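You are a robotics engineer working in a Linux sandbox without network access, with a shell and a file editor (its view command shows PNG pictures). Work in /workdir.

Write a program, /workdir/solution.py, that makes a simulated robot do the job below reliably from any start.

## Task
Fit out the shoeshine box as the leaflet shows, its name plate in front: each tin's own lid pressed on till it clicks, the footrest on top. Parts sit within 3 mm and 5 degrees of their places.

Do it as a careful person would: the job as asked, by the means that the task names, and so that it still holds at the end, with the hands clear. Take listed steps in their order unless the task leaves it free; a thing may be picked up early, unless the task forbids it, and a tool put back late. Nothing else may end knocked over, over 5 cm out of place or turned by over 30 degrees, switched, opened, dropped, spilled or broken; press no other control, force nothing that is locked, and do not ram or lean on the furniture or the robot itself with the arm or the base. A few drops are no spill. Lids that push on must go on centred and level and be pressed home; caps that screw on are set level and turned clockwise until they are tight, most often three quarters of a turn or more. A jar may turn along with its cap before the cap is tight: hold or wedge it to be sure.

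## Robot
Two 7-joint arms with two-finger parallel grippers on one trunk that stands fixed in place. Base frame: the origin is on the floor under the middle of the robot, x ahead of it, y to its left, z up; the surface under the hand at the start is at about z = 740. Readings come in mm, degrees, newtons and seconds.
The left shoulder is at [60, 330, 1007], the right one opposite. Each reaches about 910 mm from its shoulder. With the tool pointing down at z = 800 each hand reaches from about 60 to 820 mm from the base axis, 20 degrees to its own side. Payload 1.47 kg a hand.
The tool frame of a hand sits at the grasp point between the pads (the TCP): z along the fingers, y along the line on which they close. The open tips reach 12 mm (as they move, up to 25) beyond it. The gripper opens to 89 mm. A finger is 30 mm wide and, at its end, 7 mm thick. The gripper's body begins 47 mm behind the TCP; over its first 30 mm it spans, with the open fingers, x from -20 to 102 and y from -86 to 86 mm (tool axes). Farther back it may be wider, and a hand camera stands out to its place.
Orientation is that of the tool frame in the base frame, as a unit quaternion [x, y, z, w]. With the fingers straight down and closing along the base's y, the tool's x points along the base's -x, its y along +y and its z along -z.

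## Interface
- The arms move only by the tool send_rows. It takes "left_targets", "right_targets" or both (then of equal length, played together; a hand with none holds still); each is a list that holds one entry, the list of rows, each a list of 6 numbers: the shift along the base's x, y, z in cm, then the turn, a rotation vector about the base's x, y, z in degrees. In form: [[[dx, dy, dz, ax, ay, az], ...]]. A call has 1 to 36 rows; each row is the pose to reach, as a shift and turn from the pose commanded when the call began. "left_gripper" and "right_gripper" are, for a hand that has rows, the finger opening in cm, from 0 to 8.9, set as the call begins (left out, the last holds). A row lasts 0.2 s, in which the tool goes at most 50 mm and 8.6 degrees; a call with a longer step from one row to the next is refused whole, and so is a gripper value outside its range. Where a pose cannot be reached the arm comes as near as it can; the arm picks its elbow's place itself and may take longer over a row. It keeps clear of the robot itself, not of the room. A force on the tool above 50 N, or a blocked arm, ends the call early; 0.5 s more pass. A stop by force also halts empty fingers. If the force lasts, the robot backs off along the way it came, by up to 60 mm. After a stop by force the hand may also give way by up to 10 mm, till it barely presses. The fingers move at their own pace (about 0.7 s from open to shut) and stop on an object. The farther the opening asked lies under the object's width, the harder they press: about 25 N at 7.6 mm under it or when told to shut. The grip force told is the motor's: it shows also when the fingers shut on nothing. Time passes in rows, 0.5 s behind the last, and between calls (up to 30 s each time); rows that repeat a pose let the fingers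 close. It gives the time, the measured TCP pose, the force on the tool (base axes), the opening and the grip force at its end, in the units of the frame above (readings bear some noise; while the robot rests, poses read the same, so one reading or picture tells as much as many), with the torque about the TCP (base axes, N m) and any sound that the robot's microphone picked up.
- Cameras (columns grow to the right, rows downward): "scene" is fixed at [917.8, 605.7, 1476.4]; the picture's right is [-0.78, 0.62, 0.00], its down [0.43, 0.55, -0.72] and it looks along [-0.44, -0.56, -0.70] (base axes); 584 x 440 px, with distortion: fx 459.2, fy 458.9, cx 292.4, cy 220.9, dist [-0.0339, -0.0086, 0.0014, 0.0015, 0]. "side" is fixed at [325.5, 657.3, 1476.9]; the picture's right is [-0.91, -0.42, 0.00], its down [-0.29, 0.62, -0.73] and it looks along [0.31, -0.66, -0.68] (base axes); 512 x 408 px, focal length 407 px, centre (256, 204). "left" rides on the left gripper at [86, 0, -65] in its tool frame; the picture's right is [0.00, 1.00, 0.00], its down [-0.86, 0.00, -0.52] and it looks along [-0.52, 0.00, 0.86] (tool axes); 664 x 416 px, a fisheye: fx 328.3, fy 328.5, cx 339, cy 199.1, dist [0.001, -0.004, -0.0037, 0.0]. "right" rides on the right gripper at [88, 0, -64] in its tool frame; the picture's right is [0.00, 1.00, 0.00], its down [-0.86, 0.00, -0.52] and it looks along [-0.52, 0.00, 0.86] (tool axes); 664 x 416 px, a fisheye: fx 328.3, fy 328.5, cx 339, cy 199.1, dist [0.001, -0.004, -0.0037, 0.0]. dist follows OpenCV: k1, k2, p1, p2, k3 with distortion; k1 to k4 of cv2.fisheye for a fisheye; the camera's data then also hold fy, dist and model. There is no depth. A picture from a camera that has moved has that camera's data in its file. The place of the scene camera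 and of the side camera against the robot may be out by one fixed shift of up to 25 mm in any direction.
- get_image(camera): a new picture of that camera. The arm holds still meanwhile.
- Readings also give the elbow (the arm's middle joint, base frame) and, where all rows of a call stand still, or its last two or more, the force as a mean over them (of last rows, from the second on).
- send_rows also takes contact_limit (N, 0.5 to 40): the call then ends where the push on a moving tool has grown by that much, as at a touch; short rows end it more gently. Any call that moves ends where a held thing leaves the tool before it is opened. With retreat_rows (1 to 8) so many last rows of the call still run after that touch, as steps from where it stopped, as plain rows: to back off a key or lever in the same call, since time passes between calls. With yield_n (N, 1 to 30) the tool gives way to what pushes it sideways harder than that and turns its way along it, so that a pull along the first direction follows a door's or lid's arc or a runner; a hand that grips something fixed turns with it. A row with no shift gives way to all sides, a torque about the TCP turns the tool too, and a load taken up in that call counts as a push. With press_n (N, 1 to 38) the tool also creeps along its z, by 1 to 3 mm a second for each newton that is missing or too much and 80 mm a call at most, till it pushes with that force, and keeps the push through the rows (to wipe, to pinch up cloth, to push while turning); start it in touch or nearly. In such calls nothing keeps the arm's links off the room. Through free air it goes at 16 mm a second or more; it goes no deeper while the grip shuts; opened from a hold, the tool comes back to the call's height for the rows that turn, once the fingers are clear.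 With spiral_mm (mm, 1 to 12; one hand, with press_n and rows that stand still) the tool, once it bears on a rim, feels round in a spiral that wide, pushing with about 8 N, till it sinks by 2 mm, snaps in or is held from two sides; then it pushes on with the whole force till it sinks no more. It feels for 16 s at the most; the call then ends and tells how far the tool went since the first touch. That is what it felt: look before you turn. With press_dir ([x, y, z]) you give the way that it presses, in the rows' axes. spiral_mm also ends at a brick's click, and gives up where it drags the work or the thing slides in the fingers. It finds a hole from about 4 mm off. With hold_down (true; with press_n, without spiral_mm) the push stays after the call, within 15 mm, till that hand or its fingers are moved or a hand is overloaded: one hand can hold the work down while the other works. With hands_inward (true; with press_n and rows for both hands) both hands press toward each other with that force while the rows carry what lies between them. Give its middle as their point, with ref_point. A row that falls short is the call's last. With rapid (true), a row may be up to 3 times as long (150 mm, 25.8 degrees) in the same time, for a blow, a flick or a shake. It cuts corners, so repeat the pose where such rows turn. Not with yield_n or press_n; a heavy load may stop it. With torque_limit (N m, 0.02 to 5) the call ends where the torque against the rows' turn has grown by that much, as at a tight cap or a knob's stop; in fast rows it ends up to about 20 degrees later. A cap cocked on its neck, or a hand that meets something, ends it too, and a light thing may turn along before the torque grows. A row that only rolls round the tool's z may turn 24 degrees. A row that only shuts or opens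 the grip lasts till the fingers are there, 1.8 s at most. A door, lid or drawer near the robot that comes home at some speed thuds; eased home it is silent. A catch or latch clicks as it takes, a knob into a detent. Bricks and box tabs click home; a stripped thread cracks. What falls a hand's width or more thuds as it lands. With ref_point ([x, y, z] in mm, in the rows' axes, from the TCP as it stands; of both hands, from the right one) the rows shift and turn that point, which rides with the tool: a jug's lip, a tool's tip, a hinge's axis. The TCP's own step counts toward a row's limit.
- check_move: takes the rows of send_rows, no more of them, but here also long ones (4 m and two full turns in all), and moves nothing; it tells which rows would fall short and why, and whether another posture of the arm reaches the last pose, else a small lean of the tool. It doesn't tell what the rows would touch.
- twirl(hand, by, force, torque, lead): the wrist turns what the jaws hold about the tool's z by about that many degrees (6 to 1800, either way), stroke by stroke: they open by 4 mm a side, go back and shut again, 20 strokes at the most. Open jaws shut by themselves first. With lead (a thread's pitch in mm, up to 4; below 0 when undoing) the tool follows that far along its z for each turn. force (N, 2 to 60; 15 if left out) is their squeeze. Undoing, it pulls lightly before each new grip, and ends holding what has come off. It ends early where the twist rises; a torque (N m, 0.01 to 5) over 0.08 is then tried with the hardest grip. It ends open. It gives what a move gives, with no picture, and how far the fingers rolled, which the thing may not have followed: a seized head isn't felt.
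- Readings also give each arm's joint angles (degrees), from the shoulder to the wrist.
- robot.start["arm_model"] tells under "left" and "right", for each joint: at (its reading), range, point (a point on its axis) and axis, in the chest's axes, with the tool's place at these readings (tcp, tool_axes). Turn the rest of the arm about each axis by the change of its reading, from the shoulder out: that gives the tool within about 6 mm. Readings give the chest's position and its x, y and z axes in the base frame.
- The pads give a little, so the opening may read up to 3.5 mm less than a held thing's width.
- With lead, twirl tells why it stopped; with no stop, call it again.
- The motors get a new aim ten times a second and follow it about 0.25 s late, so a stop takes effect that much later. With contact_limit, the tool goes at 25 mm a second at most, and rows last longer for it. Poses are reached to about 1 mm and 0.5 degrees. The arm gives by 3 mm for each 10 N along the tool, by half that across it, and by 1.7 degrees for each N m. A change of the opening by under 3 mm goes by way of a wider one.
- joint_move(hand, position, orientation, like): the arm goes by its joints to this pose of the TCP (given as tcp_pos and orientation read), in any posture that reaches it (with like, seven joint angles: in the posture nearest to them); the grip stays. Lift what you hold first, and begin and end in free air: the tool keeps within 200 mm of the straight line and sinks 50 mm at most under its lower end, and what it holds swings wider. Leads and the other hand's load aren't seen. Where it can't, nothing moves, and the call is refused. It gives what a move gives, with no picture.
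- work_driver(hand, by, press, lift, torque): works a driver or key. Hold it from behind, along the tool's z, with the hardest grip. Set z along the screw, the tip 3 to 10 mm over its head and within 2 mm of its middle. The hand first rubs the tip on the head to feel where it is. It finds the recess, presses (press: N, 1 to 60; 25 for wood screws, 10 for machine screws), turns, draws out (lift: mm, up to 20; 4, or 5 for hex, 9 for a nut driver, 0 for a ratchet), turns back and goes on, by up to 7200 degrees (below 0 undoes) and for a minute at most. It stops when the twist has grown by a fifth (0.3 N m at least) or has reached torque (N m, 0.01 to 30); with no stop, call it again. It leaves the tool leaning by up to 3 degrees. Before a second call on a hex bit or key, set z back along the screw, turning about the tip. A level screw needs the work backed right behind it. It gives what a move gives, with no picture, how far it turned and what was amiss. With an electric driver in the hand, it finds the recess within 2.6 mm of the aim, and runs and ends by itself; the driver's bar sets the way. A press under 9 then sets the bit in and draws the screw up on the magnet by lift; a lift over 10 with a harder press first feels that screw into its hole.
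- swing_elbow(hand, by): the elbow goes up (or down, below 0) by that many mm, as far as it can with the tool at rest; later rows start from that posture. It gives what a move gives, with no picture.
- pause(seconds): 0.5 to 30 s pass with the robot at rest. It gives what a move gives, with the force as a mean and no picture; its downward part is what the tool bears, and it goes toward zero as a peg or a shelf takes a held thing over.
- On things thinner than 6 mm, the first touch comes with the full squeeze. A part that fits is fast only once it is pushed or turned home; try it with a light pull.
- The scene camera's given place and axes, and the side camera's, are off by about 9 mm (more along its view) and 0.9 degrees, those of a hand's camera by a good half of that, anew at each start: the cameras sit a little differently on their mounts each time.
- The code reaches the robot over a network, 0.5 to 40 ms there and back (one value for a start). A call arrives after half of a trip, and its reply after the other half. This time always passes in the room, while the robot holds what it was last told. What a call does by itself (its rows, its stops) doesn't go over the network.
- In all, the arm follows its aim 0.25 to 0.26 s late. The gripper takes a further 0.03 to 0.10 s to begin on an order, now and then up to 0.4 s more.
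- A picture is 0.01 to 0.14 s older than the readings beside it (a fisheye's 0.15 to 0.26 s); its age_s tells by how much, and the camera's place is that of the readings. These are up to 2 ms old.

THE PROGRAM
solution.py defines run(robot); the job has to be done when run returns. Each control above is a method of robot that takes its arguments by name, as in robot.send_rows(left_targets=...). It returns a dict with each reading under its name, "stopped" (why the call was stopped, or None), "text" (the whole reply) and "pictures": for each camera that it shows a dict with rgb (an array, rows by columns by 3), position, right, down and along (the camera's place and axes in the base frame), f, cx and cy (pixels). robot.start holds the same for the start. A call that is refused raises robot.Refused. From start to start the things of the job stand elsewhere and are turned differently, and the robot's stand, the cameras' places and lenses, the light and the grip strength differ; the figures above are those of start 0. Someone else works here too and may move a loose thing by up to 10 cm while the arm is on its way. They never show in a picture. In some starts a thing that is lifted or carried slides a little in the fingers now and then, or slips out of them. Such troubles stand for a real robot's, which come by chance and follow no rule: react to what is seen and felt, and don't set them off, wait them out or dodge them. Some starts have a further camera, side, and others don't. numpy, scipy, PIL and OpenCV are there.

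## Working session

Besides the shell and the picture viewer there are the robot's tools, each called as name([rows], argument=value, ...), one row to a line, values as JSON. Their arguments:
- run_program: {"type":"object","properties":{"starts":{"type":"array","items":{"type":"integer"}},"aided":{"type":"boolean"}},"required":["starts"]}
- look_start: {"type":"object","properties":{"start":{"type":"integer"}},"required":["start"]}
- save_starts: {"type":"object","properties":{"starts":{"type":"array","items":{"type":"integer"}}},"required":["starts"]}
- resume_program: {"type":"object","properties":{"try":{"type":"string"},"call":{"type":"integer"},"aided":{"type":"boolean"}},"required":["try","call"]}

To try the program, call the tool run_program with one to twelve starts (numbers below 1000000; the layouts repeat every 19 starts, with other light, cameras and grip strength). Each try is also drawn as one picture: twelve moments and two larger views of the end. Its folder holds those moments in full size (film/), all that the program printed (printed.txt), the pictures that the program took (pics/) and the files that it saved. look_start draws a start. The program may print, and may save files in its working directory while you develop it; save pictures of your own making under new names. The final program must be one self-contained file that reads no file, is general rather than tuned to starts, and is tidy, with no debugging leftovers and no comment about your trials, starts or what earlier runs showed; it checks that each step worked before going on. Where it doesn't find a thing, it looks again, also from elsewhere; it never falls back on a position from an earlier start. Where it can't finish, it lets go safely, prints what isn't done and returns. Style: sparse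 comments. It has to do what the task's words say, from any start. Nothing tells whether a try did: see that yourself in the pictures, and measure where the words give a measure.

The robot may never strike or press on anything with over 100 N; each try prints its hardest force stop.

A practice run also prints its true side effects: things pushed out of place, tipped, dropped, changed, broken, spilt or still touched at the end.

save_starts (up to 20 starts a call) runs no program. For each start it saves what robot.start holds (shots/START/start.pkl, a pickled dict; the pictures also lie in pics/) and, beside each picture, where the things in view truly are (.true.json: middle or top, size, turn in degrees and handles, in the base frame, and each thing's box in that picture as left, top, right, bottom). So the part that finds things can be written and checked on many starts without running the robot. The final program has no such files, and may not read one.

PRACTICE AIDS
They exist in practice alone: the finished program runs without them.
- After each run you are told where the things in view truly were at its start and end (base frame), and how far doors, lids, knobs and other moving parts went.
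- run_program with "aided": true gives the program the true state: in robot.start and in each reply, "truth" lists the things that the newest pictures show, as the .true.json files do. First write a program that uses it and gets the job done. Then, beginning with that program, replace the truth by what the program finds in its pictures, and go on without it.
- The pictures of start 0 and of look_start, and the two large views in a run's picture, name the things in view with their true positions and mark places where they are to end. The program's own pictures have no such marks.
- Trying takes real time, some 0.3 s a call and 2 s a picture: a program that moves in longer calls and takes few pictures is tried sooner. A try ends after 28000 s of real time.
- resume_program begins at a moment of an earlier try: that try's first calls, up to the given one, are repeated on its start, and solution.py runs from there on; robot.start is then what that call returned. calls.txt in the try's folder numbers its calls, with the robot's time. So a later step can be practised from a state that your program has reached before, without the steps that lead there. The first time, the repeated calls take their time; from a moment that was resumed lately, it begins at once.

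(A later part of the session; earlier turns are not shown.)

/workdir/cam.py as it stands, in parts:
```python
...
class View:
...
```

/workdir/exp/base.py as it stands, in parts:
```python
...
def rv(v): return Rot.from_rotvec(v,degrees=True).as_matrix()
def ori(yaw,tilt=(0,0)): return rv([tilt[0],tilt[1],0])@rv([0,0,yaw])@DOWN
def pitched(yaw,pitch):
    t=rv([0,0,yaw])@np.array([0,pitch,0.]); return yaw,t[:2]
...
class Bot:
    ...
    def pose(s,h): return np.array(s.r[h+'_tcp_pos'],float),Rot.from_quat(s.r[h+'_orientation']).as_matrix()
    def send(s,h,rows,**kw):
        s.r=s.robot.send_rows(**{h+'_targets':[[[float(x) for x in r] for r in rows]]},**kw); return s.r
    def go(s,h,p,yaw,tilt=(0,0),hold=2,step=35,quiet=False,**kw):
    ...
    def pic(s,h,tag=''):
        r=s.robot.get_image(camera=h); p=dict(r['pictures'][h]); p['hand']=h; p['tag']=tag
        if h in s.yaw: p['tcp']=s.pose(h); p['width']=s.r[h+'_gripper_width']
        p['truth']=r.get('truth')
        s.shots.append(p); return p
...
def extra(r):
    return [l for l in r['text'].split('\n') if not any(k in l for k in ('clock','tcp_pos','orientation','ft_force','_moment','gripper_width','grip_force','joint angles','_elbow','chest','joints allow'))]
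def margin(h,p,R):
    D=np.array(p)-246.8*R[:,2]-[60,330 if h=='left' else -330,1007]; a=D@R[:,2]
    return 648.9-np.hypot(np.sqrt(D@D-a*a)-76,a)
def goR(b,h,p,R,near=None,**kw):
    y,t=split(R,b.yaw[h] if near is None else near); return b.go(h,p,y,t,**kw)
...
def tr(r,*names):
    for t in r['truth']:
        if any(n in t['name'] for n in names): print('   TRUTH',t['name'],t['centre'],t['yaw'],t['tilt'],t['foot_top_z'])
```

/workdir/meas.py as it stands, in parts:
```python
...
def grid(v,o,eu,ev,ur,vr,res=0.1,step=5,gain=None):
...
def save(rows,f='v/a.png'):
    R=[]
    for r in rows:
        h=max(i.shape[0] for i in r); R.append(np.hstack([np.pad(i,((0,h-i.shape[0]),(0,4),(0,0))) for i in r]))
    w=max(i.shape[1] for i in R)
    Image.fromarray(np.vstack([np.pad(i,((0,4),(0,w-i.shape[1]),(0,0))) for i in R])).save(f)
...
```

run_program(starts=[9], aided=true)

```text
start 9: the program ran to its end; ended at 101 s after 62 calls; force stops 0; side effects: sb long is still touched; picture: runs/004_start9/film.png
truly, at the start (base frame, mm): long divider middle [801.0, 33.0, 769.0], turned -90.0 degrees; short divider middle [781.0, 368.0, 769.0], turned -90.0 degrees; footrest post middle [670.0, 485.0, 755.0], turned -16.0 degrees; short divider middle [781.0, -302.0, 769.0], turned -90.0 degrees; footrest post middle [625.0, -341.0, 755.0], turned 165.0 degrees; footrest middle [521.0, 33.0, 757.0], turned -90.0 degrees; small black polish tin middle [551.0, 418.0, 759.0], turned -90.0 degrees; small tan polish tin middle [551.0, 336.0, 759.0], turned -90.0 degrees; small oxblood polish tin middle [551.0, 254.0, 759.0], turned -90.0 degrees; wax dauber middle [452.0, 155.0, 774.0], turned -21.0 degrees; shoe white bottle middle [556.0,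 527.0, 786.0], turned 125.0 degrees; small buffing brush middle [721.0, -279.0, 770.0], turned 60.0 degrees; small black polish lid middle [551.0, -270.0, 754.0], turned -90.0 degrees; small tan polish lid middle [551.0, -188.0, 754.0], turned -90.0 degrees; small oxblood polish lid middle [557.0, -436.0, 750.0], turned 61.0 degrees; shoeshine box middle [666.0, 33.0, 774.0], turned -90.0 degrees
truly, at the end (base frame, mm): long divider middle [666.0, 34.0, 829.0], turned -90.0 degrees; short divider middle [781.0, 368.0, 769.0], turned -90.0 degrees; footrest post middle [670.0, 485.0, 755.0], turned -16.0 degrees; short divider middle [781.0, -302.0, 769.0], turned -90.0 degrees; footrest post middle [625.0, -341.0, 755.0], turned 165.0 degrees; footrest middle [521.0, 33.0, 757.0], turned -90.0 degrees; small black polish tin middle [551.0, 418.0, 759.0], turned -90.0 degrees; small tan polish tin middle [551.0, 336.0, 759.0], turned -90.0 degrees; small oxblood polish tin middle [551.0, 254.0, 759.0], turned -90.0 degrees; wax dauber middle [452.0, 155.0, 774.0], turned -21.0 degrees; shoe white bottle middle [556.0, 527.0, 786.0], turned 125.0 degrees; small buffing brush middle [721.0, -279.0, 770.0], turned 60.0 degrees; small black polish lid middle [551.0, -270.0, 754.0], turned -90.0 degrees; small tan polish lid middle [551.0, -188.0, 754.0], turned -90.0 degrees; small oxblood polish lid middle [557.0, -436.0, 750.0], turned 61.0 degrees; shoeshine box middle [666.0, 33.0, 774.0], turned -90.0 degrees
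9, 0.2] 24.1 ['left_mean force: [0.14, -0.22, -0.01]', 'right_mean force: [-0.1, -0.5, 0.06]']
left [795.9  66.8 794.4] 267.2 [-35.1  -7.8] err [-0.  -0.1 -0.1] [ 0.52  0.02 -0.36] None [13.5, 73.9, -5.1, 36.6, 43.3, 60.5, 80.4] [0.7, -0.1, 0.1] 24.1 ['left_mean force: [0.18, -0.12, -0.04]', 'right_mean force: [0.03, 0.06, -0.07]']
   TRUTH long divider [801.0, 33.0, 769.0] -90.0 0 [749.0, 789.0]
grip 0 6.2 27.3 [795.3, 66.3, 794.2] [-2.2, 0.6, -0.2] [-0.01, 0.13, 0.13] ['left_mean force: [-1.91, 0.08, 0.38]', 'right_mean force: [-0.05, -0.15, 0.07]']
   TRUTH long divider [799.0, 33.0, 769.0] -90.0 9 [749.0, 789.0]
[794.9, 66.8, 798.8] [-1.4, -0.1, -0.2] [-0.02, 0.1, 0.1] 6.2 None ['left_mean force: [-1.43, -0.11, -0.55]', 'right_mean force: [-0.01, 0.03, -0.2]']
[794.7, 67.0, 802.2] [-0.8, 0.2, -1.1] [0.03, 0.04, 0.01] 6.2 None ['left_mean force: [-0.75, 0.61, -0.71]', 'right_mean force: [-0.1, -0.03, -0.16]']
[794.4, 67.0, 806.3] [0.5, 0.1, 0.0] [0.02, -0.03, -0.02] 6.2 None ['left_mean force: [-0.33, -0.17, -0.35]', 'right_mean force: [-0.14, -0.18, 0.22]']
[793.1, 66.7, 810.1] [0.6, -0.3, -0.8] [0.05, 0.01, 0.0] 6.2 None ['left_mean force: [-0.15, -0.12, -0.3]', 'right_mean force: [-0.18, -0.18, -0.09]']
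   TRUTH long divider [797.0, 33.0, 785.0] -90.0 9 [765.0, 806.0]
left [775.9  66.8 864.4] 267.2 [-35.1  -7.8] err [0.1 1.1 0.8] [-0.1   0.09  0.08] None [14.6, 58.3, -5.3, 53.7, 44.1, 59.2, 79.3] [0.0, -0.2, -1.2] 6.2 ['left_mean force: [-0.03, -0.2, -0.07]', 'right_mean force: [-0.01, 0.06, 0.04]']
   TRUTH long divider [780.0, 34.0, 840.0] -90.0 9 [819.0, 862.0]
left [666.   66.8 854.4] 270.0 [-35.   0.] err [-0.2 -0.2  0.3] [ 0.03  0.05 -0.1 ] None [17.5, 39.1, -4.4, 86.3, 46.4, 55.3, 76.6] [-0.6, 0.2, 0.0] 6.2 ['left_mean force: [-0.5, -0.06, -0.59]', 'right_mean force: [-0.21, 0.18, -0.46]']
left [666.   66.8 854.4] 270.0 [-35.   0.] err [ 0.  -0.2  0.3] [ 0.03  0.05 -0.1 ] None [17.5, 39.1, -4.4, 86.3, 46.4, 55.3, 76.6] [0.7, 0.3, 0.3] 6.2 ['left_mean force: [-0.13, -0.04, -0.41]', 'right_mean force: [-0.32, 0.06, 0.08]']
   TRUTH long divider [666.0, 33.0, 830.0] -90.0 0 [809.0, 850.0]
right [ 725.3 -130.7  925. ] -230 [15.3 12.9] err [-25.7 -17.1   9.5] [-0.39 -2.24  3.99] None [14.5, 66.6, -28.0, 20.3, 41.1, 105.2, 53.6] [-1.1, 0.2, -0.8] 88.8 ['right hand out of reach, approached as far as the arm can: row 11 (row 11: the arm is stretched; short by 32.0 mm and 4.0 degrees)']
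   TRUTH long divider [666.0, 34.0, 829.0] -90.0 0 [808.0, 850.0]
```

```bash
cd /workdir; python3 - <<'E'
from meas import *
import meas
S=pickle.load(open('runs/004_start9/shots.pkl','rb'))
print([(i,p['hand'][0],p['tag']) for i,p in enumerate(S)])
ims=[]
for i in (8,13,12,9):
    p=S[i]; (t,R),w=p['other']; v=View(p)
    d=t-v.c
    if abs(R[:,0]@d)>abs(R[:,1]@d): ims.append(grid(v,t,R[:,1],-R[:,2],(-100,100),(-35,170),res=.36,step=10,gain=2.5))
    else: ims.append(grid(v,t,R[:,0],-R[:,2],(-70,130),(-35,170),res=.36,step=10,gain=2.5))
for i in (10,11):
    p=S[i]; (t,R),w=p['other']; v=View(p); d=t-v.c
    if abs(R[:,0]@d)>abs(R[:,1]@d): ims.append(grid(v,t,R[:,1],-R[:,2],(-100,100),(-35,170),res=.36,step=10,gain=2.5))
    else: ims.append(grid(v,t,R[:,0],-R[:,2],(-70,130),(-35,170),res=.36,step=10,gain=2.5))
save([ims[:3],ims[3:]])
E
```

```text
[(0, 'l', 'survey'), (1, 'l', 'survey'), (2, 'l', 'survey'), (3, 'l', 'survey'), (4, 'r', 'survey'), (5, 'r', 'survey'), (6, 'r', 'survey'), (7, 'r', 'survey'), (8, 'r', 'gripper'), (9, 'r', 'gripper'), (10, 'r', 'gripper'), (11, 'r', 'gripper'), (12, 'r', 'gripper'), (13, 'r', 'gripper'), (14, 'l', 'pre'), (15, 'l', 'at'), (16, 'l', 'shut'), (17, 'l', 'lifted'), (18, 'l', 'lifted'), (19, 'l', 'over'), (20, 'r', 'other')]
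```

View /workdir/v/a.png

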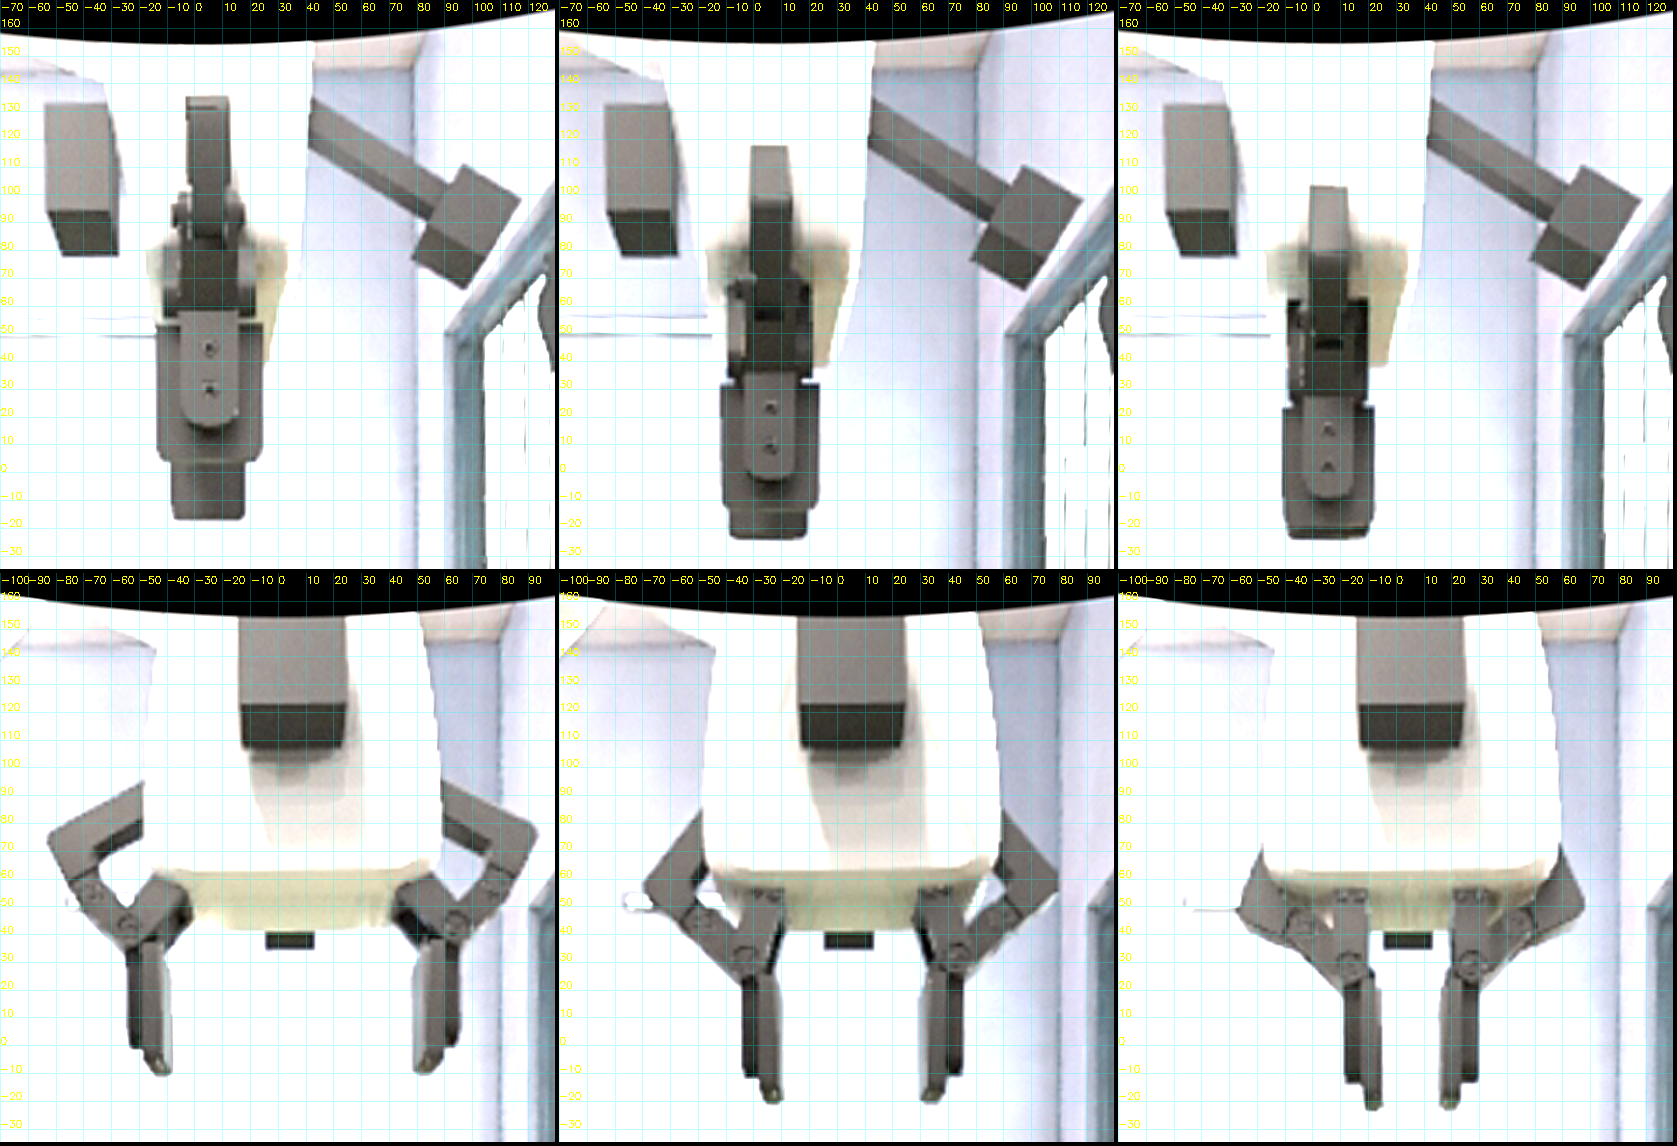

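```bash
cd /workdir; tail -8 runs/004_start9/calls.txt
cat > exp/e4.py <<'E'
def run(robot):
    b=Bot(robot); L='left'; b.yaw={'left':270,'right':-180}
    R2=rv([-35,0,0])@ori(270)
    p=np.array([666,66.8,854.4])-[0,0,830-778]
    def probe(dx,dy,da):
        R=rv([0,0,da])@R2; q=p+[dx,dy,0]
        for k in range(3): goR(b,L,q+[0,0,45],R,quiet=True)
        e0=b.pose(L)[0]-q
        r=goR(b,L,q-[0,0,2],R,step=4,contact_limit=4,quiet=True,hold=0)
        e=b.pose(L)[0]-q
        print((dx,dy,da),'e0',e0[:2].round(1),'end',e.round(1),r['stopped'],r['left_ft_force'],r['left_moment'],extra(r))
        r=robot.pause(seconds=.5); print('    ',r['left_ft_force'],r['left_moment'],r['left_tcp_pos'])
        goR(b,L,b.pose(L)[0]*[1,1,0]+[0,0,q[2]+45],R,quiet=True,step=10)
    for a in [(0,0,0),(1,0,0),(-1,0,0),(2,0,0),(-2,0,0),(0,1,0),(0,-1,0),(0,2,0),(0,-2,0),(0,0,.5),(0,0,-.5),(0,0,1),(0,0,-1),(0,0,0)]: probe(*a)
    tr(b.pic(L),'long','box')
E
cat exp/base.py exp/e4.py > solution.py
```

```text
55 93.3 s get_image
56 94.6 s send_rows
57 94.7 s get_image
58 96.4 s send_rows
59 97.5 s send_rows
60 97.5 s get_image
61 100.5 s send_rows
62 100.6 s get_image
```

resume_program(try="004_start9", call=59, aided=true)

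```text
start 9: the program ran to its end; ended at 206 s after 85 calls; force stops 0; side effects: sb long is still touched; picture: runs/005_start9/film.png
truly, at the start (base frame, mm): long divider middle [801.0, 33.0, 769.0], turned -90.0 degrees; short divider middle [781.0, 368.0, 769.0], turned -90.0 degrees; footrest post middle [670.0, 485.0, 755.0], turned -16.0 degrees; short divider middle [781.0, -302.0, 769.0], turned -90.0 degrees; footrest post middle [625.0, -341.0, 755.0], turned 165.0 degrees; footrest middle [521.0, 33.0, 757.0], turned -90.0 degrees; small black polish tin middle [551.0, 418.0, 759.0], turned -90.0 degrees; small tan polish tin middle [551.0, 336.0, 759.0], turned -90.0 degrees; small oxblood polish tin middle [551.0, 254.0, 759.0], turned -90.0 degrees; wax dauber middle [452.0, 155.0, 774.0], turned -21.0 degrees; shoe white bottle middle [556.0, 527.0, 786.0], turned 125.0 degrees; small buffing brush middle [721.0, -279.0, 770.0], turned 60.0 degrees; small black polish lid middle [551.0, -270.0, 754.0], turned -90.0 degrees; small tan polish lid middle [551.0, -188.0, 754.0], turned -90.0 degrees; small oxblood polish lid middle [557.0, -436.0, 750.0], turned 61.0 degrees; shoeshine box middle [666.0, 33.0, 774.0], turned -90.0 degrees
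truly, at the end (base frame, mm): long divider middle [666.0, 33.0, 823.0], turned -90.0 degrees; short divider middle [781.0, 368.0, 769.0], turned -90.0 degrees; footrest post middle [670.0, 485.0, 755.0], turned -16.0 degrees; short divider middle [781.0, -302.0, 769.0], turned -90.0 degrees; footrest post middle [625.0, -341.0, 755.0], turned 165.0 degrees; footrest middle [521.0, 33.0, 757.0], turned -90.0 degrees; small black polish tin middle [551.0, 418.0, 759.0], turned -90.0 degrees; small tan polish tin middle [551.0, 336.0, 759.0], turned -90.0 degrees; small oxblood polish tin middle [551.0, 254.0, 759.0], turned -90.0 degrees; wax dauber middle [452.0, 155.0, 774.0], turned -21.0 degrees; shoe white bottle middle [556.0, 527.0, 786.0], turned 125.0 degrees; small buffing brush middle [721.0, -279.0, 770.0], turned 60.0 degrees; small black polish lid middle [551.0, -270.0, 754.0], turned -90.0 degrees; small tan polish lid middle [551.0, -188.0, 754.0], turned -90.0 degrees; small oxblood polish lid middle [557.0, -436.0, 750.0], turned 61.0 degrees; shoeshine box middle [665.0, 33.0, 774.0], turned -90.0 degrees
0.3]
(0, 0, 0.5) e0 [-0.8  0. ] end [ 0.2 -0.7  0.9] stopped in row 12 (left hand): the force on the tool changed by as much as was asked; the commanded pose now lies on the row's line, as far along as the tool got [-0.9, 0.0, -1.0] [0.03, 0.02, -0.04] ["stopped in row 12 (left hand): the force on the tool changed by as much as was asked; the commanded pose now lies on the row's line, as far along as the tool got"]
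     [-1.5, -0.4, 2.2] [0.15, 0.05, -0.03] [665.9, 66.2, 804.0]
(0, 0, -0.5) e0 [ 0.5 -0.5] end [ 0.5 -0.8 38.2] stopped in row 4 (left hand): the force on the tool changed by as much as was asked; the commanded pose now lies on the row's line, as far along as the tool got [-0.7, 0.5, -0.5] [0.02, -0.01, 0.04] ["stopped in row 4 (left hand): the force on the tool changed by as much as was asked; the commanded pose now lies on the row's line, as far along as the tool got"]
     [0.4, 1.6, 0.7] [-0.05, 0.0, 0.06] [666.1, 65.6, 840.8]
(0, 0, 1) e0 [ 0.3 -0.2] end [-0.7  0.6 20.6] stopped in row 8 (left hand): the force on the tool changed by as much as was asked; the commanded pose now lies on the row's line, as far along as the tool got [1.0, 0.1, 0.5] [0.0, -0.05, -0.04] ["stopped in row 8 (left hand): the force on the tool changed by as much as was asked; the commanded pose now lies on the row's line, as far along as the tool got"]
     [0.6, 0.4, -0.2] [-0.27, -0.1, -0.21] [665.2, 67.1, 823.1]
(0, 0, -1) e0 [-0.3 -0.5] end [ 0.  -1.  38.4] stopped in row 4 (left hand): the force on the tool changed by as much as was asked; the commanded pose now lies on the row's line, as far along as the tool got [-1.8, -1.1, 2.0] [0.11, 0.09, 0.19] ["stopped in row 4 (left hand): the force on the tool changed by as much as was asked; the commanded pose now lies on the row's line, as far along as the tool got"]
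     [-2.3, -1.1, 0.5] [0.13, 0.1, 0.21] [666.2, 66.1, 840.9]
(0, 0, 0) e0 [0.3 0.4] end [-0.1 -0.5 35.2] stopped in row 5 (left hand): the force on the tool changed by as much as was asked; the commanded pose now lies on the row's line, as far along as the tool got [-0.4, 0.3, 0.0] [0.0, 0.06, 0.04] ["stopped in row 5 (left hand): the force on the tool changed by as much as was asked; the commanded pose now lies on the row's line, as far along as the tool got"]
     [0.1, 0.1, 0.8] [0.09, 0.01, 0.08] [666.4, 67.0, 838.1]
   TRUTH long divider [666.0, 33.0, 823.0] -90.0 0 [802.0, 844.0]
   TRUTH shoeshine box [665.0, 33.0, 774.0] -90.0 0 [749.0, 799.0]
```

```bash
cd /workdir; sed -e 's/stopped in row \([0-9]*\)[^[]*\[/STOP \1 [/; s/\["STOP.*//; s/\["stopped.*//' runs/005_start9/printed.txt | cut -c1-130
```

```text
(0, 0, 0) e0 [-1.  -0.2] end [ 0.5 -0.3  0.3] STOP 12 [0.7, 0.1, 0.5] [0.11, 0.01, 0.02] 
     [-0.3, 1.0, 0.0] [0.06, 0.0, 0.0] [666.5, 66.5, 802.7]
(1, 0, 0) e0 [0.4 0.7] end [ 0.5  0.8 35.7] STOP 5 [-0.5, 0.3, -0.1] [0.04, 0.02, 0.03] 
     [-0.4, -0.6, 0.2] [0.03, 0.02, 0.04] [667.7, 67.4, 838.3]
(-1, 0, 0) e0 [-0.1  0.8] end [ 0.4 -0.5  0.3] STOP 12 [0.3, 0.0, -1.2] [-0.01, -0.03, 0.06] 
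     [0.0, -0.4, -0.4] [-0.07, 0.01, 0.04] [665.4, 66.3, 802.7]
(2, 0, 0) e0 [-0.2 -0.2] end [-0.5 -0.2 35.9] STOP 4 [-0.3, -0.7, -0.8] [-0.02, 0.04, -0.01] 
     [-0.9, -0.6, -0.5] [-0.02, 0.04, 0.0] [667.7, 66.4, 838.4]
(-2, 0, 0) e0 [-0.1 -0.3] end [ 0.5 -0.1  0.2] STOP 12 [0.5, 0.2, -0.4] [-0.05, -0.02, 0.04] 
     [0.6, -0.9, 0.0] [-0.01, 0.0, 0.05] [664.5, 66.7, 802.6]
(0, 1, 0) e0 [0.3 0.4] end [ 0.1  0.  35.4] STOP 5 [-0.3, 0.7, -0.1] [-0.04, 0.04, 0.0] 
     [-0.8, -0.3, -0.3] [0.06, 0.01, 0.05] [666.1, 68.0, 837.9]
(0, -1, 0) e0 [-0.2 -0.2] end [-0.1  0.8 37.4] STOP 4 [0.8, 1.6, 0.0] [0.0, 0.03, 0.04] 
     [0.0, 2.6, 1.1] [-0.17, -0.02, 0.03] [665.8, 66.5, 840.7]
(0, 2, 0) e0 [ 0.  -0.4] end [-0.5 -0.7 39.4] STOP 4 [0.4, 0.6, -0.5] [0.01, 0.02, -0.01] 
     [-0.3, -0.6, -0.4] [0.03, 0.01, 0.02] [665.8, 68.5, 841.8]
(0, -2, 0) e0 [-0.1  0.2] end [-0.1  0.6 37.6] STOP 4 [0.1, 2.1, 0.6] [-0.02, -0.01, 0.08] 
     [0.4, -0.5, 0.1] [-0.06, 0.0, 0.01] [665.5, 63.7, 840.3]
(0, 0, 0.5) e0 [-0.8  0. ] end [ 0.2 -0.7  0.9] STOP 12 [-0.9, 0.0, -1.0] [0.03, 0.02, -0.04] 
     [-1.5, -0.4, 2.2] [0.15, 0.05, -0.03] [665.9, 66.2, 804.0]
(0, 0, -0.5) e0 [ 0.5 -0.5] end [ 0.5 -0.8 38.2] STOP 4 [-0.7, 0.5, -0.5] [0.02, -0.01, 0.04] 
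     [0.4, 1.6, 0.7] [-0.05, 0.0, 0.06] [666.1, 65.6, 840.8]
(0, 0, 1) e0 [ 0.3 -0.2] end [-0.7  0.6 20.6] STOP 8 [1.0, 0.1, 0.5] [0.0, -0.05, -0.04] 
     [0.6, 0.4, -0.2] [-0.27, -0.1, -0.21] [665.2, 67.1, 823.1]
(0, 0, -1) e0 [-0.3 -0.5] end [ 0.  -1.  38.4] STOP 4 [-1.8, -1.1, 2.0] [0.11, 0.09, 0.19] 
     [-2.3, -1.1, 0.5] [0.13, 0.1, 0.21] [666.2, 66.1, 840.9]
(0, 0, 0) e0 [0.3 0.4] end [-0.1 -0.5 35.2] STOP 5 [-0.4, 0.3, 0.0] [0.0, 0.06, 0.04] 
     [0.1, 0.1, 0.8] [0.09, 0.01, 0.08] [666.4, 67.0, 838.1]
   TRUTH long divider [666.0, 33.0, 823.0] -90.0 0 [802.0, 844.0]
   TRUTH shoeshine box [665.0, 33.0, 774.0] -90.0 0 [749.0, 799.0]
```

```bash
cd /workdir
cat > exp/e5.py <<'E'
def run(robot):
    b=Bot(robot); L='left'
    b.go('right',[400,-400,1030],-90,quiet=True)
    for p,yaw,tilt in (([570,20,860],180,(0,0)),([616,0,860],270,(-30,0))):
        p=np.array(p,float); R=ori(yaw,tilt)
        b.go(L,p,yaw,tilt)
        def err():
            q,Q=b.pose(L); return np.r_[q-p,Rot.from_matrix(Q@R.T).as_rotvec(degrees=True)]
        for ax in (0,1,5):
            out=[]
            for s in [1]*6+[-1]*12+[1]*6:
                r=[0]*6; r[ax]=s*(.03 if ax<3 else .15); b.send(L,[r]); out.append(err())
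            print('axis',ax); print(np.array(out).T.round(1)[[0,1,2,5]].tolist())
        for name,off in (('up',[0,0,.8,0,0,0]),('diag',[.3,.3,.8,0,0,1.])):
            print(name)
            for k in range(7):
                e=err()*[.1,.1,.1,1,1,1]*(k in (1,2,3))
                b.send(L,[np.array(off)-e,np.array(off)-e,np.array(off)/2-e,-e]); print('  ',err().round(2))
            out=[]
            for k in range(6):
                b.send(L,[[0,0,-.3,0,0,0]]); out.append(err())
            print(np.array(out).T.round(1).tolist())
            b.send(L,[[0,0,1.8,0,0,0]])
        print('dither')
        for k in range(6):
            e=err()*[.1,.1,.1,1,1,1]*(k in (1,2,3))
            d=np.array([.25,.25,.25,.6,.6,1.])
            b.send(L,[d*a-e for a in (1,1,-.7,-.7,.5,.5,-.3,-.3,.15,.15,0,0)]); print('  ',err().round(2))
        for k in range(3):
            b.r=robot.pause(seconds=1); print('  p',err().round(2))
E
cat exp/base.py exp/e5.py > solution.py
```

```text
(no output)
```

run_program(starts=[0])

```text
start 0: the program ran to its end; ended at 225 s after 221 calls; force stops 0; side effects: none; picture: runs/006_start0/film.png
truly, at the start (base frame, mm): long divider middle [751.0, -67.0, 769.0], turned -90.0 degrees; short divider middle [731.0, 268.0, 769.0], turned -90.0 degrees; footrest post middle [600.0, 250.0, 755.0], turned -149.0 degrees; short divider middle [731.0, -402.0, 769.0], turned -90.0 degrees; footrest post middle [469.0, -549.0, 746.0], turned -85.0 degrees; footrest middle [471.0, -67.0, 757.0], turned -90.0 degrees; small black polish tin middle [518.0, 359.0, 759.0], turned 172.0 degrees; small tan polish tin middle [501.0, 236.0, 759.0], turned -90.0 degrees; small oxblood polish tin middle [501.0, 154.0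, 759.0], turned -90.0 degrees; wax dauber middle [563.0, 194.0, 783.0], turned -38.0 degrees; shoe white bottle middle [828.0, 276.0, 795.0], turned 84.0 degrees; small buffing brush middle [642.0, -380.0, 770.0], turned -17.0 degrees; small black polish lid middle [520.0, -375.0, 754.0], turned -50.0 degrees; small tan polish lid middle [501.0, -288.0, 754.0], turned -90.0 degrees; small oxblood polish lid middle [501.0, -452.0, 754.0], turned -90.0 degrees; shoeshine box middle [616.0, -67.0, 774.0], turned -90.0 degrees
truly, at the end (base frame, mm): long divider middle [751.0, -67.0, 769.0], turned -90.0 degrees; short divider middle [731.0, 268.0, 769.0], turned -90.0 degrees; footrest post middle [600.0, 250.0, 755.0], turned -149.0 degrees; short divider middle [731.0, -402.0, 769.0], turned -90.0 degrees; footrest post middle [469.0, -549.0, 746.0], turned -85.0 degrees; footrest middle [471.0, -67.0, 757.0], turned -90.0 degrees; small black polish tin middle [518.0, 359.0, 759.0], turned 172.0 degrees; small tan polish tin middle [501.0, 236.0, 759.0], turned -90.0 degrees; small oxblood polish tin middle [501.0, 154.0, 759.0], turned -90.0 degrees; wax dauber middle [563.0, 194.0, 783.0], turned -38.0 degrees; shoe white bottle middle [828.0, 276.0, 795.0], turned 84.0 degrees; small buffing brush middle [642.0, -380.0, 770.0], turned -17.0 degrees; small black polish lid middle [520.0, -375.0, 754.0], turned -50.0 degrees; small tan polish lid middle [501.0, -288.0, 754.0], turned -90.0 degrees; small oxblood polish lid middle [501.0, -452.0, 754.0], turned -90.0 degrees; shoeshine box middle [616.0, -67.0, 774.0], turned -90.0 degrees
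 -0.6, -1.2, -1.2, -1.2, -1.2, -0.3, -0.3, -0.3, -0.3, -0.3, -1.1, -1.0, -0.3, -1.0, -0.9, -0.9, -1.5, -1.1, -1.1, -1.1, -0.2, -0.3, -0.8], [-0.5, -0.5, 1.2, 1.1, 1.1, 1.1, 0.5, 0.5, 0.5, 0.5, 0.5, -0.4, -0.2, -0.9, -1.9, -1.8, -1.7, -2.8, -1.6, -1.7, -1.7, -0.8, -1.0, -0.5], [0.4, 0.4, 0.1, 0.1, 0.0, 0.1, -0.1, 0.0, 0.0, 0.0, 0.0, 0.0, 0.0, 0.2, 0.1, 0.1, 0.0, 0.1, 0.2, 0.1, 0.1, 0.1, 0.1, 0.5], [-0.3, -0.3, -0.3, -0.3, -0.3, -0.3, -0.3, -0.3, -0.3, -0.3, -0.3, -0.3, -0.3, -0.3, -0.3, -0.3, -0.3, -0.3, -0.3, -0.3, -0.3, -0.3, -0.3, -0.3]]
axis 5
[[-0.7, -0.6, -0.8, -0.8, -0.8, -0.8, -0.8, -0.8, -1.1, -1.3, -1.3, -1.3, -1.2, -0.5, -0.5, -0.4, -0.5, -0.5, -0.5, -0.5, -0.5, -0.5, -0.5, -0.5], [-0.5, -0.5, -0.5, -0.5, -0.5, -0.5, -0.5, -0.5, -0.5, -0.5, -0.5, -0.6, -0.5, 0.3, 0.1, 0.0, 0.0, 0.0, 0.0, 0.0, 0.0, 0.0, 0.0, 0.0], [0.6, 0.6, 0.6, 0.5, 0.4, 0.6, 0.5, 0.5, -0.4, 0.3, 0.3, 0.2, 0.2, 0.4, -0.2, 0.0, 0.0, 0.0, 0.0, 0.0, 0.0, 0.0, 0.1, 0.0], [-0.3, 0.2, 0.2, 0.2, 0.7, 0.7, 0.7, 0.7, 0.1, 0.2, 0.2, -0.3, -0.3, -0.3, -0.8, -0.8, -0.8, -0.8, -0.8, -0.8, -0.8, -0.8, -0.3, -0.3]]
up
   [-0.6  -0.7  -0.1  -0.08 -0.2  -0.45]
   [ 0.    0.1   0.   -0.1  -0.21  0.14]
   [-0.2   0.8   0.    0.18  0.22  0.19]
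   [ 0.   -1.1   0.7   0.   -0.04 -0.16]
   [ 0.6  -1.    0.3   0.   -0.04 -0.16]
   [ 0.5  -0.3  -0.1   0.   -0.04 -0.16]
   [-0.2  -0.    0.4   0.   -0.04 -0.16]
[[-0.2, 0.4, 0.0, -0.1, -0.1, 0.3], [0.2, -0.8, -1.2, -1.2, -1.3, -1.2], [-2.5, -5.6, -8.5, -11.6, -14.8, -17.3], [0.0, 0.0, 0.0, 0.0, 0.0, 0.0], [-0.0, -0.2, -0.0, -0.0, -0.0, -0.0], [-0.2, -0.1, -0.2, -0.2, -0.2, -0.2]]
diag
   [ 0.3  -0.9  -0.5   0.   -0.16  0.04]
   [-0.5  -0.6  -0.3   0.   -0.16  0.04]
   [-0.8   0.7   0.7   0.18  0.18  0.04]
   [ 1.1   0.    0.5  -0.1   0.06 -0.1 ]
   [ 0.9   0.    0.   -0.1   0.06 -0.1 ]
   [ 1.    0.2   0.9  -0.08 -0.08  0.02]
   [ 0.8  -0.4   0.5  -0.08 -0.01 -0.33]
[[0.8, 0.9, 0.5, 0.6, 0.7, 0.8], [-0.3, 0.0, -0.0, 0.1, 0.2, 0.1], [-2.4, -4.8, -8.3, -11.4, -14.7, -18.0], [-0.1, -0.1, -0.1, -0.1, -0.1, -0.1], [-0.0, -0.0, -0.0, -0.0, -0.0, -0.0], [-0.3, -0.3, -0.3, -0.3, -0.3, -0.3]]
dither
   [ 1.2  -0.    0.9   0.1   0.1   0.06]
   [-1.   -0.3  -0.5   0.08  0.08 -0.02]
   [ 0.8   0.6   0.6  -0.16 -0.04 -0.16]
   [-0.7  -0.4   0.1   0.02  0.02  0.08]
   [ 0.4  -0.6  -0.3  -0.18 -0.22 -0.19]
   [-0.3  -0.   -0.8  -0.16 -0.2  -0.11]
  p [-0.3  -0.1  -0.8  -0.16 -0.2  -0.11]
  p [-0.3  -0.1  -0.8  -0.16 -0.2  -0.11]
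  p [-0.3  -0.1  -0.8  -0.16 -0.2  -0.11]
```

```bash
cd /workdir; cat runs/006_start0/printed.txt | sed -e 's/\], \[/\n/g; s/,//g' | cut -c1-150
```

```text
left [570.  20. 860.] 180 [0. 0.] err [0.9 0.4 0.3] [-0.11 -0.23  0.23] None [37.4 30.5 -7.5 93.6 4.6 56.1 28.5] [0.3 -0.7 -0.2] 88.9 ['left_mean forc
axis 0
[[0.8 0.8 1.3 1.3 2.0 2.0 2.0 1.4 0.9 0.9 0.4 0.4 0.4 0.5 0.4 -1.0 -1.0 -2.0 -2.1 -2.0 -1.2 -0.7 -0.7 -0.7
0.5 0.5 0.0 0.0 -0.7 -0.7 -0.7 0.1 -1.0 -0.9 -0.6 -0.6 -0.6 -0.5 -0.6 -0.8 -0.6 0.1 0.1 0.1 -0.6 0.0 -0.1 -0.1
0.4 0.3 0.2 0.2 0.1 0.1 0.1 0.5 0.3 0.4 0.3 0.2 0.2 0.2 0.2 0.2 0.0 0.3 0.2 0.2 0.0 0.3 0.1 0.2
0.1 0.1 0.1 0.1 0.1 0.1 0.1 0.1 0.1 0.1 0.1 0.1 0.1 0.1 0.1 0.1 0.1 0.1 0.1 0.1 0.1 0.1 0.1 0.1]]
axis 1
[[-0.7 0.4 0.3 0.1 0.1 0.9 0.8 0.1 0.2 0.2 0.7 0.8 0.8 0.2 0.3 -0.3 -0.2 -0.2 -0.2 -0.2 -0.2 -0.2 -0.6 -0.5
-0.1 1.0 0.9 0.8 0.8 1.7 1.6 0.8 0.9 0.9 0.3 0.3 0.3 -0.5 -0.4 -1.5 -1.4 -1.4 -1.4 -1.4 -1.4 -1.4 -0.1 0.1
0.2 1.1 1.0 0.0 0.2 0.2 0.1 -1.0 -1.0 -0.9 0.2 0.3 0.3 0.0 0.1 0.0 0.1 0.1 0.1 0.1 0.1 0.1 0.1 0.1
0.1 0.1 0.1 0.1 0.1 0.1 0.1 0.1 0.1 0.1 0.1 0.1 0.1 0.1 0.1 0.1 0.1 0.1 0.1 0.1 0.1 0.1 0.1 0.1]]
axis 5
[[-0.5 -0.5 -0.5 -0.5 -0.5 -0.5 -1.3 -0.3 -0.5 -0.7 -0.7 -0.4 -0.5 -0.4 0.9 0.2 -0.1 -0.1 -0.7 -0.7 -0.7 0.1 0.1 0.8
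0.1 0.1 0.1 0.1 0.1 0.1 -0.9 -1.4 0.1 0.0 0.0 -0.2 -0.1 -0.1 0.3 -0.6 -0.2 -0.2 0.3 0.3 0.3 1.1 1.0 0.6
0.1 0.1 0.1 0.1 0.1 0.1 0.0 -0.1 0.2 0.0 0.0 -1.2 0.1 0.1 0.1 0.0 -0.4 -0.5 -0.3 -0.3 -0.3 0.8 0.7 -0.6
0.1 0.1 0.7 0.6 0.6 0.6 0.6 0.6 0.6 0.6 0.1 0.1 0.1 -0.3 -0.3 -0.3 -0.9 -0.9 -0.9 -0.9 -0.5 -0.5 -0.5 0.1]]
up
   [-0.6  -0.3  -0.3  -0.11 -0.23  0.11]
   [0.1  0.7  0.5  0.34 0.23 0.11]
   [ 0.1  -0.6  -0.1  -0.   -0.11 -0.46]
   [-0.2   0.3  -0.1  -0.46  0.23  0.11]
   [ 0.7   1.2  -0.2  -0.46  0.23  0.23]
   [ 0.6   0.3   0.2  -0.46  0.23  0.11]
   [ 1.4  -0.8   0.   -0.46  0.34  0.23]
[[1.2 1.0 0.4 0.7 0.6 0.6
-0.1 -0.1 0.5 0.3 0.0 0.2
-3.1 -6.2 -9.2 -12.1 -15.3 -17.7
-0.5 -0.5 -0.5 -0.5 -0.5 -0.5
0.2 0.2 0.2 0.2 0.2 0.2
0.2 0.1 0.1 0.1 0.2 0.1]]
diag
   [ 0.4   0.   -0.7  -0.34  0.34  0.34]
   [ 0.5   0.3   0.8  -0.11 -0.11  0.  ]
   [ 0.1   0.3   1.1   0.46 -0.34  0.  ]
   [-0.7  -0.2  -0.5  -0.23  0.34  0.  ]
   [-0.2  -0.2  -0.9  -0.23  0.34  0.11]
   [-0.4  -0.9  -0.4  -0.34  0.23  0.  ]
   [ 0.   -0.4  -0.9  -0.23  0.34  0.  ]
[[0.3 -0.2 -0.8 -0.3 -1.0 -0.5
-0.5 -0.1 -1.1 -1.1 -0.4 -0.7
-3.3 -6.9 -9.9 -13.0 -16.3 -18.7
-0.3 -0.3 -0.3 -0.3 -0.3 -0.3
0.3 0.3 0.3 0.3 0.2 0.3
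0.0 0.0 0.0 0.0 0.0 0.0]]
dither
   [-1.1  -0.2  -1.3  -0.11  0.46 -0.11]
   [ 0.7  -0.6  -0.2  -0.11 -0.34  0.  ]
   [-0.5   1.7   0.9   0.    0.   -0.11]
   [-0.2  -1.5  -0.5  -0.11 -0.11  0.11]
   [ 0.6  -1.6  -1.1  -0.11 -0.11  0.11]
   [ 1.1  -0.8  -1.    0.11  0.11  0.46]
  p [ 1.1  -0.9  -0.9   0.11  0.11  0.46]
  p [ 1.1  -0.9  -0.9   0.11  0.11  0.46]
  p [ 1.1  -0.9  -0.9   0.11  0.11  0.46]
left [616.   0. 860.] 270 [-30.   0.] err [-0.8 -0.3  0.6] [-0.08 -0.16 -0.29] None [31.2 33.6 -9.5 93.9 45.3 49.2 84.1] [0.6 -1.0 0.4] 88.9 ['left_me
axis 0
[[-0.7 -0.7 -0.1 0.0 0.0 1.2 1.2 1.2 0.7 -0.2 -0.7 -1.3 -1.3 -1.3 -1.9 -1.9 -1.9 -3.4 -3.2 -1.7 -1.9 -1.8 -1.8 -0.5
-0.4 -0.3 -0.7 -0.7 -0.7 -0.7 -0.8 -0.8 0.1 -0.9 -0.2 -0.9 -0.9 -0.9 -0.5 -0.8 -0.7 -0.8 -0.7 -0.5 -0.6 -0.6 -0.6 -0.4
0.7 0.7 0.4 0.6 0.6 0.5 0.8 0.8 0.8 -0.3 0.1 -0.1 0.0 0.0 0.6 0.2 0.1 0.2 0.3 0.3 0.2 0.3 0.3 0.2
-0.3 -0.3 -0.3 -0.3 -0.3 -0.3 -0.3 -0.3 -0.3 -0.3 -0.3 -0.3 -0.3 -0.3 -0.3 -0.3 -0.3 -0.3 -0.3 -0.3 -0.3 -0.3 -0.3 -0.3]]
axis 1
[[-0.5 -0.6 -1.2 -1.2 -1.2 -1.2 -0.3 -0.3 -0.3 -0.3 -0.3 -1.1 -1.0 -0.3 -1.0 -0.9 -0.9 -1.5 -1.1 -1.1 -1.1 -0.2 -0.3 -0.8
-0.5 -0.5 1.2 1.1 1.1 1.1 0.5 0.5 0.5 0.5 0.5 -0.4 -0.2 -0.9 -1.9 -1.8 -1.7 -2.8 -1.6 -1.7 -1.7 -0.8 -1.0 -0.5
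0.4 0.4 0.1 0.1 0.0 0.1 -0.1 0.0 0.0 0.0 0.0 0.0 0.0 0.2 0.1 0.1 0.0 0.1 0.2 0.1 0.1 0.1 0.1 0.5
-0.3 -0.3 -0.3 -0.3 -0.3 -0.3 -0.3 -0.3 -0.3 -0.3 -0.3 -0.3 -0.3 -0.3 -0.3 -0.3 -0.3 -0.3 -0.3 -0.3 -0.3 -0.3 -0.3 -0.3]]
axis 5
[[-0.7 -0.6 -0.8 -0.8 -0.8 -0.8 -0.8 -0.8 -1.1 -1.3 -1.3 -1.3 -1.2 -0.5 -0.5 -0.4 -0.5 -0.5 -0.5 -0.5 -0.5 -0.5 -0.5 -0.5
-0.5 -0.5 -0.5 -0.5 -0.5 -0.5 -0.5 -0.5 -0.5 -0.5 -0.5 -0.6 -0.5 0.3 0.1 0.0 0.0 0.0 0.0 0.0 0.0 0.0 0.0 0.0
0.6 0.6 0.6 0.5 0.4 0.6 0.5 0.5 -0.4 0.3 0.3 0.2 0.2 0.4 -0.2 0.0 0.0 0.0 0.0 0.0 0.0 0.0 0.1 0.0
-0.3 0.2 0.2 0.2 0.7 0.7 0.7 0.7 0.1 0.2 0.2 -0.3 -0.3 -0.3 -0.8 -0.8 -0.8 -0.8 -0.8 -0.8 -0.8 -0.8 -0.3 -0.3]]
up
   [-0.6  -0.7  -0.1  -0.08 -0.2  -0.45]
   [ 0.    0.1   0.   -0.1  -0.21  0.14]
   [-0.2   0.8   0.    0.18  0.22  0.19]
   [ 0.   -1.1   0.7   0.   -0.04 -0.16]
   [ 0.6  -1.    0.3   0.   -0.04 -0.16]
   [ 0.5  -0.3  -0.1   0.   -0.04 -0.16]
   [-0.2  -0.    0.4   0.   -0.04 -0.16]
[[-0.2 0.4 0.0 -0.1 -0.1 0.3
0.2 -0.8 -1.2 -1.2 -1.3 -1.2
-2.5 -5.6 -8.5 -11.6 -14.8 -17.3
0.0 0.0 0.0 0.0 0.0 0.0
-0.0 -0.2 -0.0 -0.0 -0.0 -0.0
-0.2 -0.1 -0.2 -0.2 -0.2 -0.2]]
diag
   [ 0.3  -0.9  -0.5   0.   -0.16  0.04]
   [-0.5  -0.6  -0.3   0.   -0.16  0.04]
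   [-0.8   0.7   0.7   0.18  0.18  0.04]
   [ 1.1   0.    0.5  -0.1   0.06 -0.1 ]
   [ 0.9   0.    0.   -0.1   0.06 -0.1 ]
   [ 1.    0.2   0.9  -0.08 -0.08  0.02]
   [ 0.8  -0.4   0.5  -0.08 -0.01 -0.33]
[[0.8 0.9 0.5 0.6 0.7 0.8
-0.3 0.0 -0.0 0.1 0.2 0.1
-2.4 -4.8 -8.3 -11.4 -14.7 -18.0
-0.1 -0.1 -0.1 -0.1 -0.1 -0.1
-0.0 -0.0 -0.0 -0.0 -0.0 -0.0
-0.3 -0.3 -0.3 -0.3 -0.3 -0.3]]
dither
   [ 1.2  -0.    0.9   0.1   0.1   0.06]
   [-1.   -0.3  -0.5   0.08  0.08 -0.02]
   [ 0.8   0.6   0.6  -0.16 -0.04 -0.16]
   [-0.7  -0.4   0.1   0.02  0.02  0.08]
   [ 0.4  -0.6  -0.3  -0.18 -0.22 -0.19]
   [-0.3  -0.   -0.8  -0.16 -0.2  -0.11]
  p [-0.3  -0.1  -0.8  -0.16 -0.2  -0.11]
  p [-0.3  -0.1  -0.8  -0.16 -0.2  -0.11]
  p [-0.3  -0.1  -0.8  -0.16 -0.2  -0.11]
```

```bash
cd /workdir
cat > exp/e6.py <<'E'
def run(robot):
    b=Bot(robot)
    f=[t for t in robot.start['truth'] if t['name']=='footrest'][0]['centre']; bx,by=f[0]+145,f[1]
    for h in ('left','right'):
        p=dict(robot.start['pictures'][h]); p.update(hand=h,tag='start',tcp=b.pose(h),width=89,truth=robot.start['truth']); b.shots.append(p)
    b.go('right',[380,-450,1020],-100,quiet=True)
    for h,sg in (('left',1),('right',-1)):
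        for dx,dy,d,yaw,pitch in [(-50,250,380,110,5),(-160,100,380,180,0),(20,80,320,180,30),(0,60,330,235,10),(-30,300,360,250,5),(90,370,350,180,30),(-170,380,380,180,10)]:
            y,t=pitched(sg*yaw,pitch); R=ori(y,t)
            p=np.array([bx+dx,by+sg*dy,750.])-R@np.array([-.52,0,.856])*d-R@np.array([86,0,-65])
            while margin(h,p,R)<20:
                e=np.array([60,sg*330,p[2]])-p; p+=5*e/np.linalg.norm(e)
            r=b.go(h,p,y,t,quiet=True,step=45); b.pic(h,'survey')
            if np.linalg.norm(b.pose(h)[0]-p)>5: print('short',h,p,extra(r)[-1:])
        b.go(h,[380,sg*450,1020],sg*180,quiet=True)
    b.save()
E
cat exp/base.py exp/e6.py > solution.py
```

```text
(no output)
```

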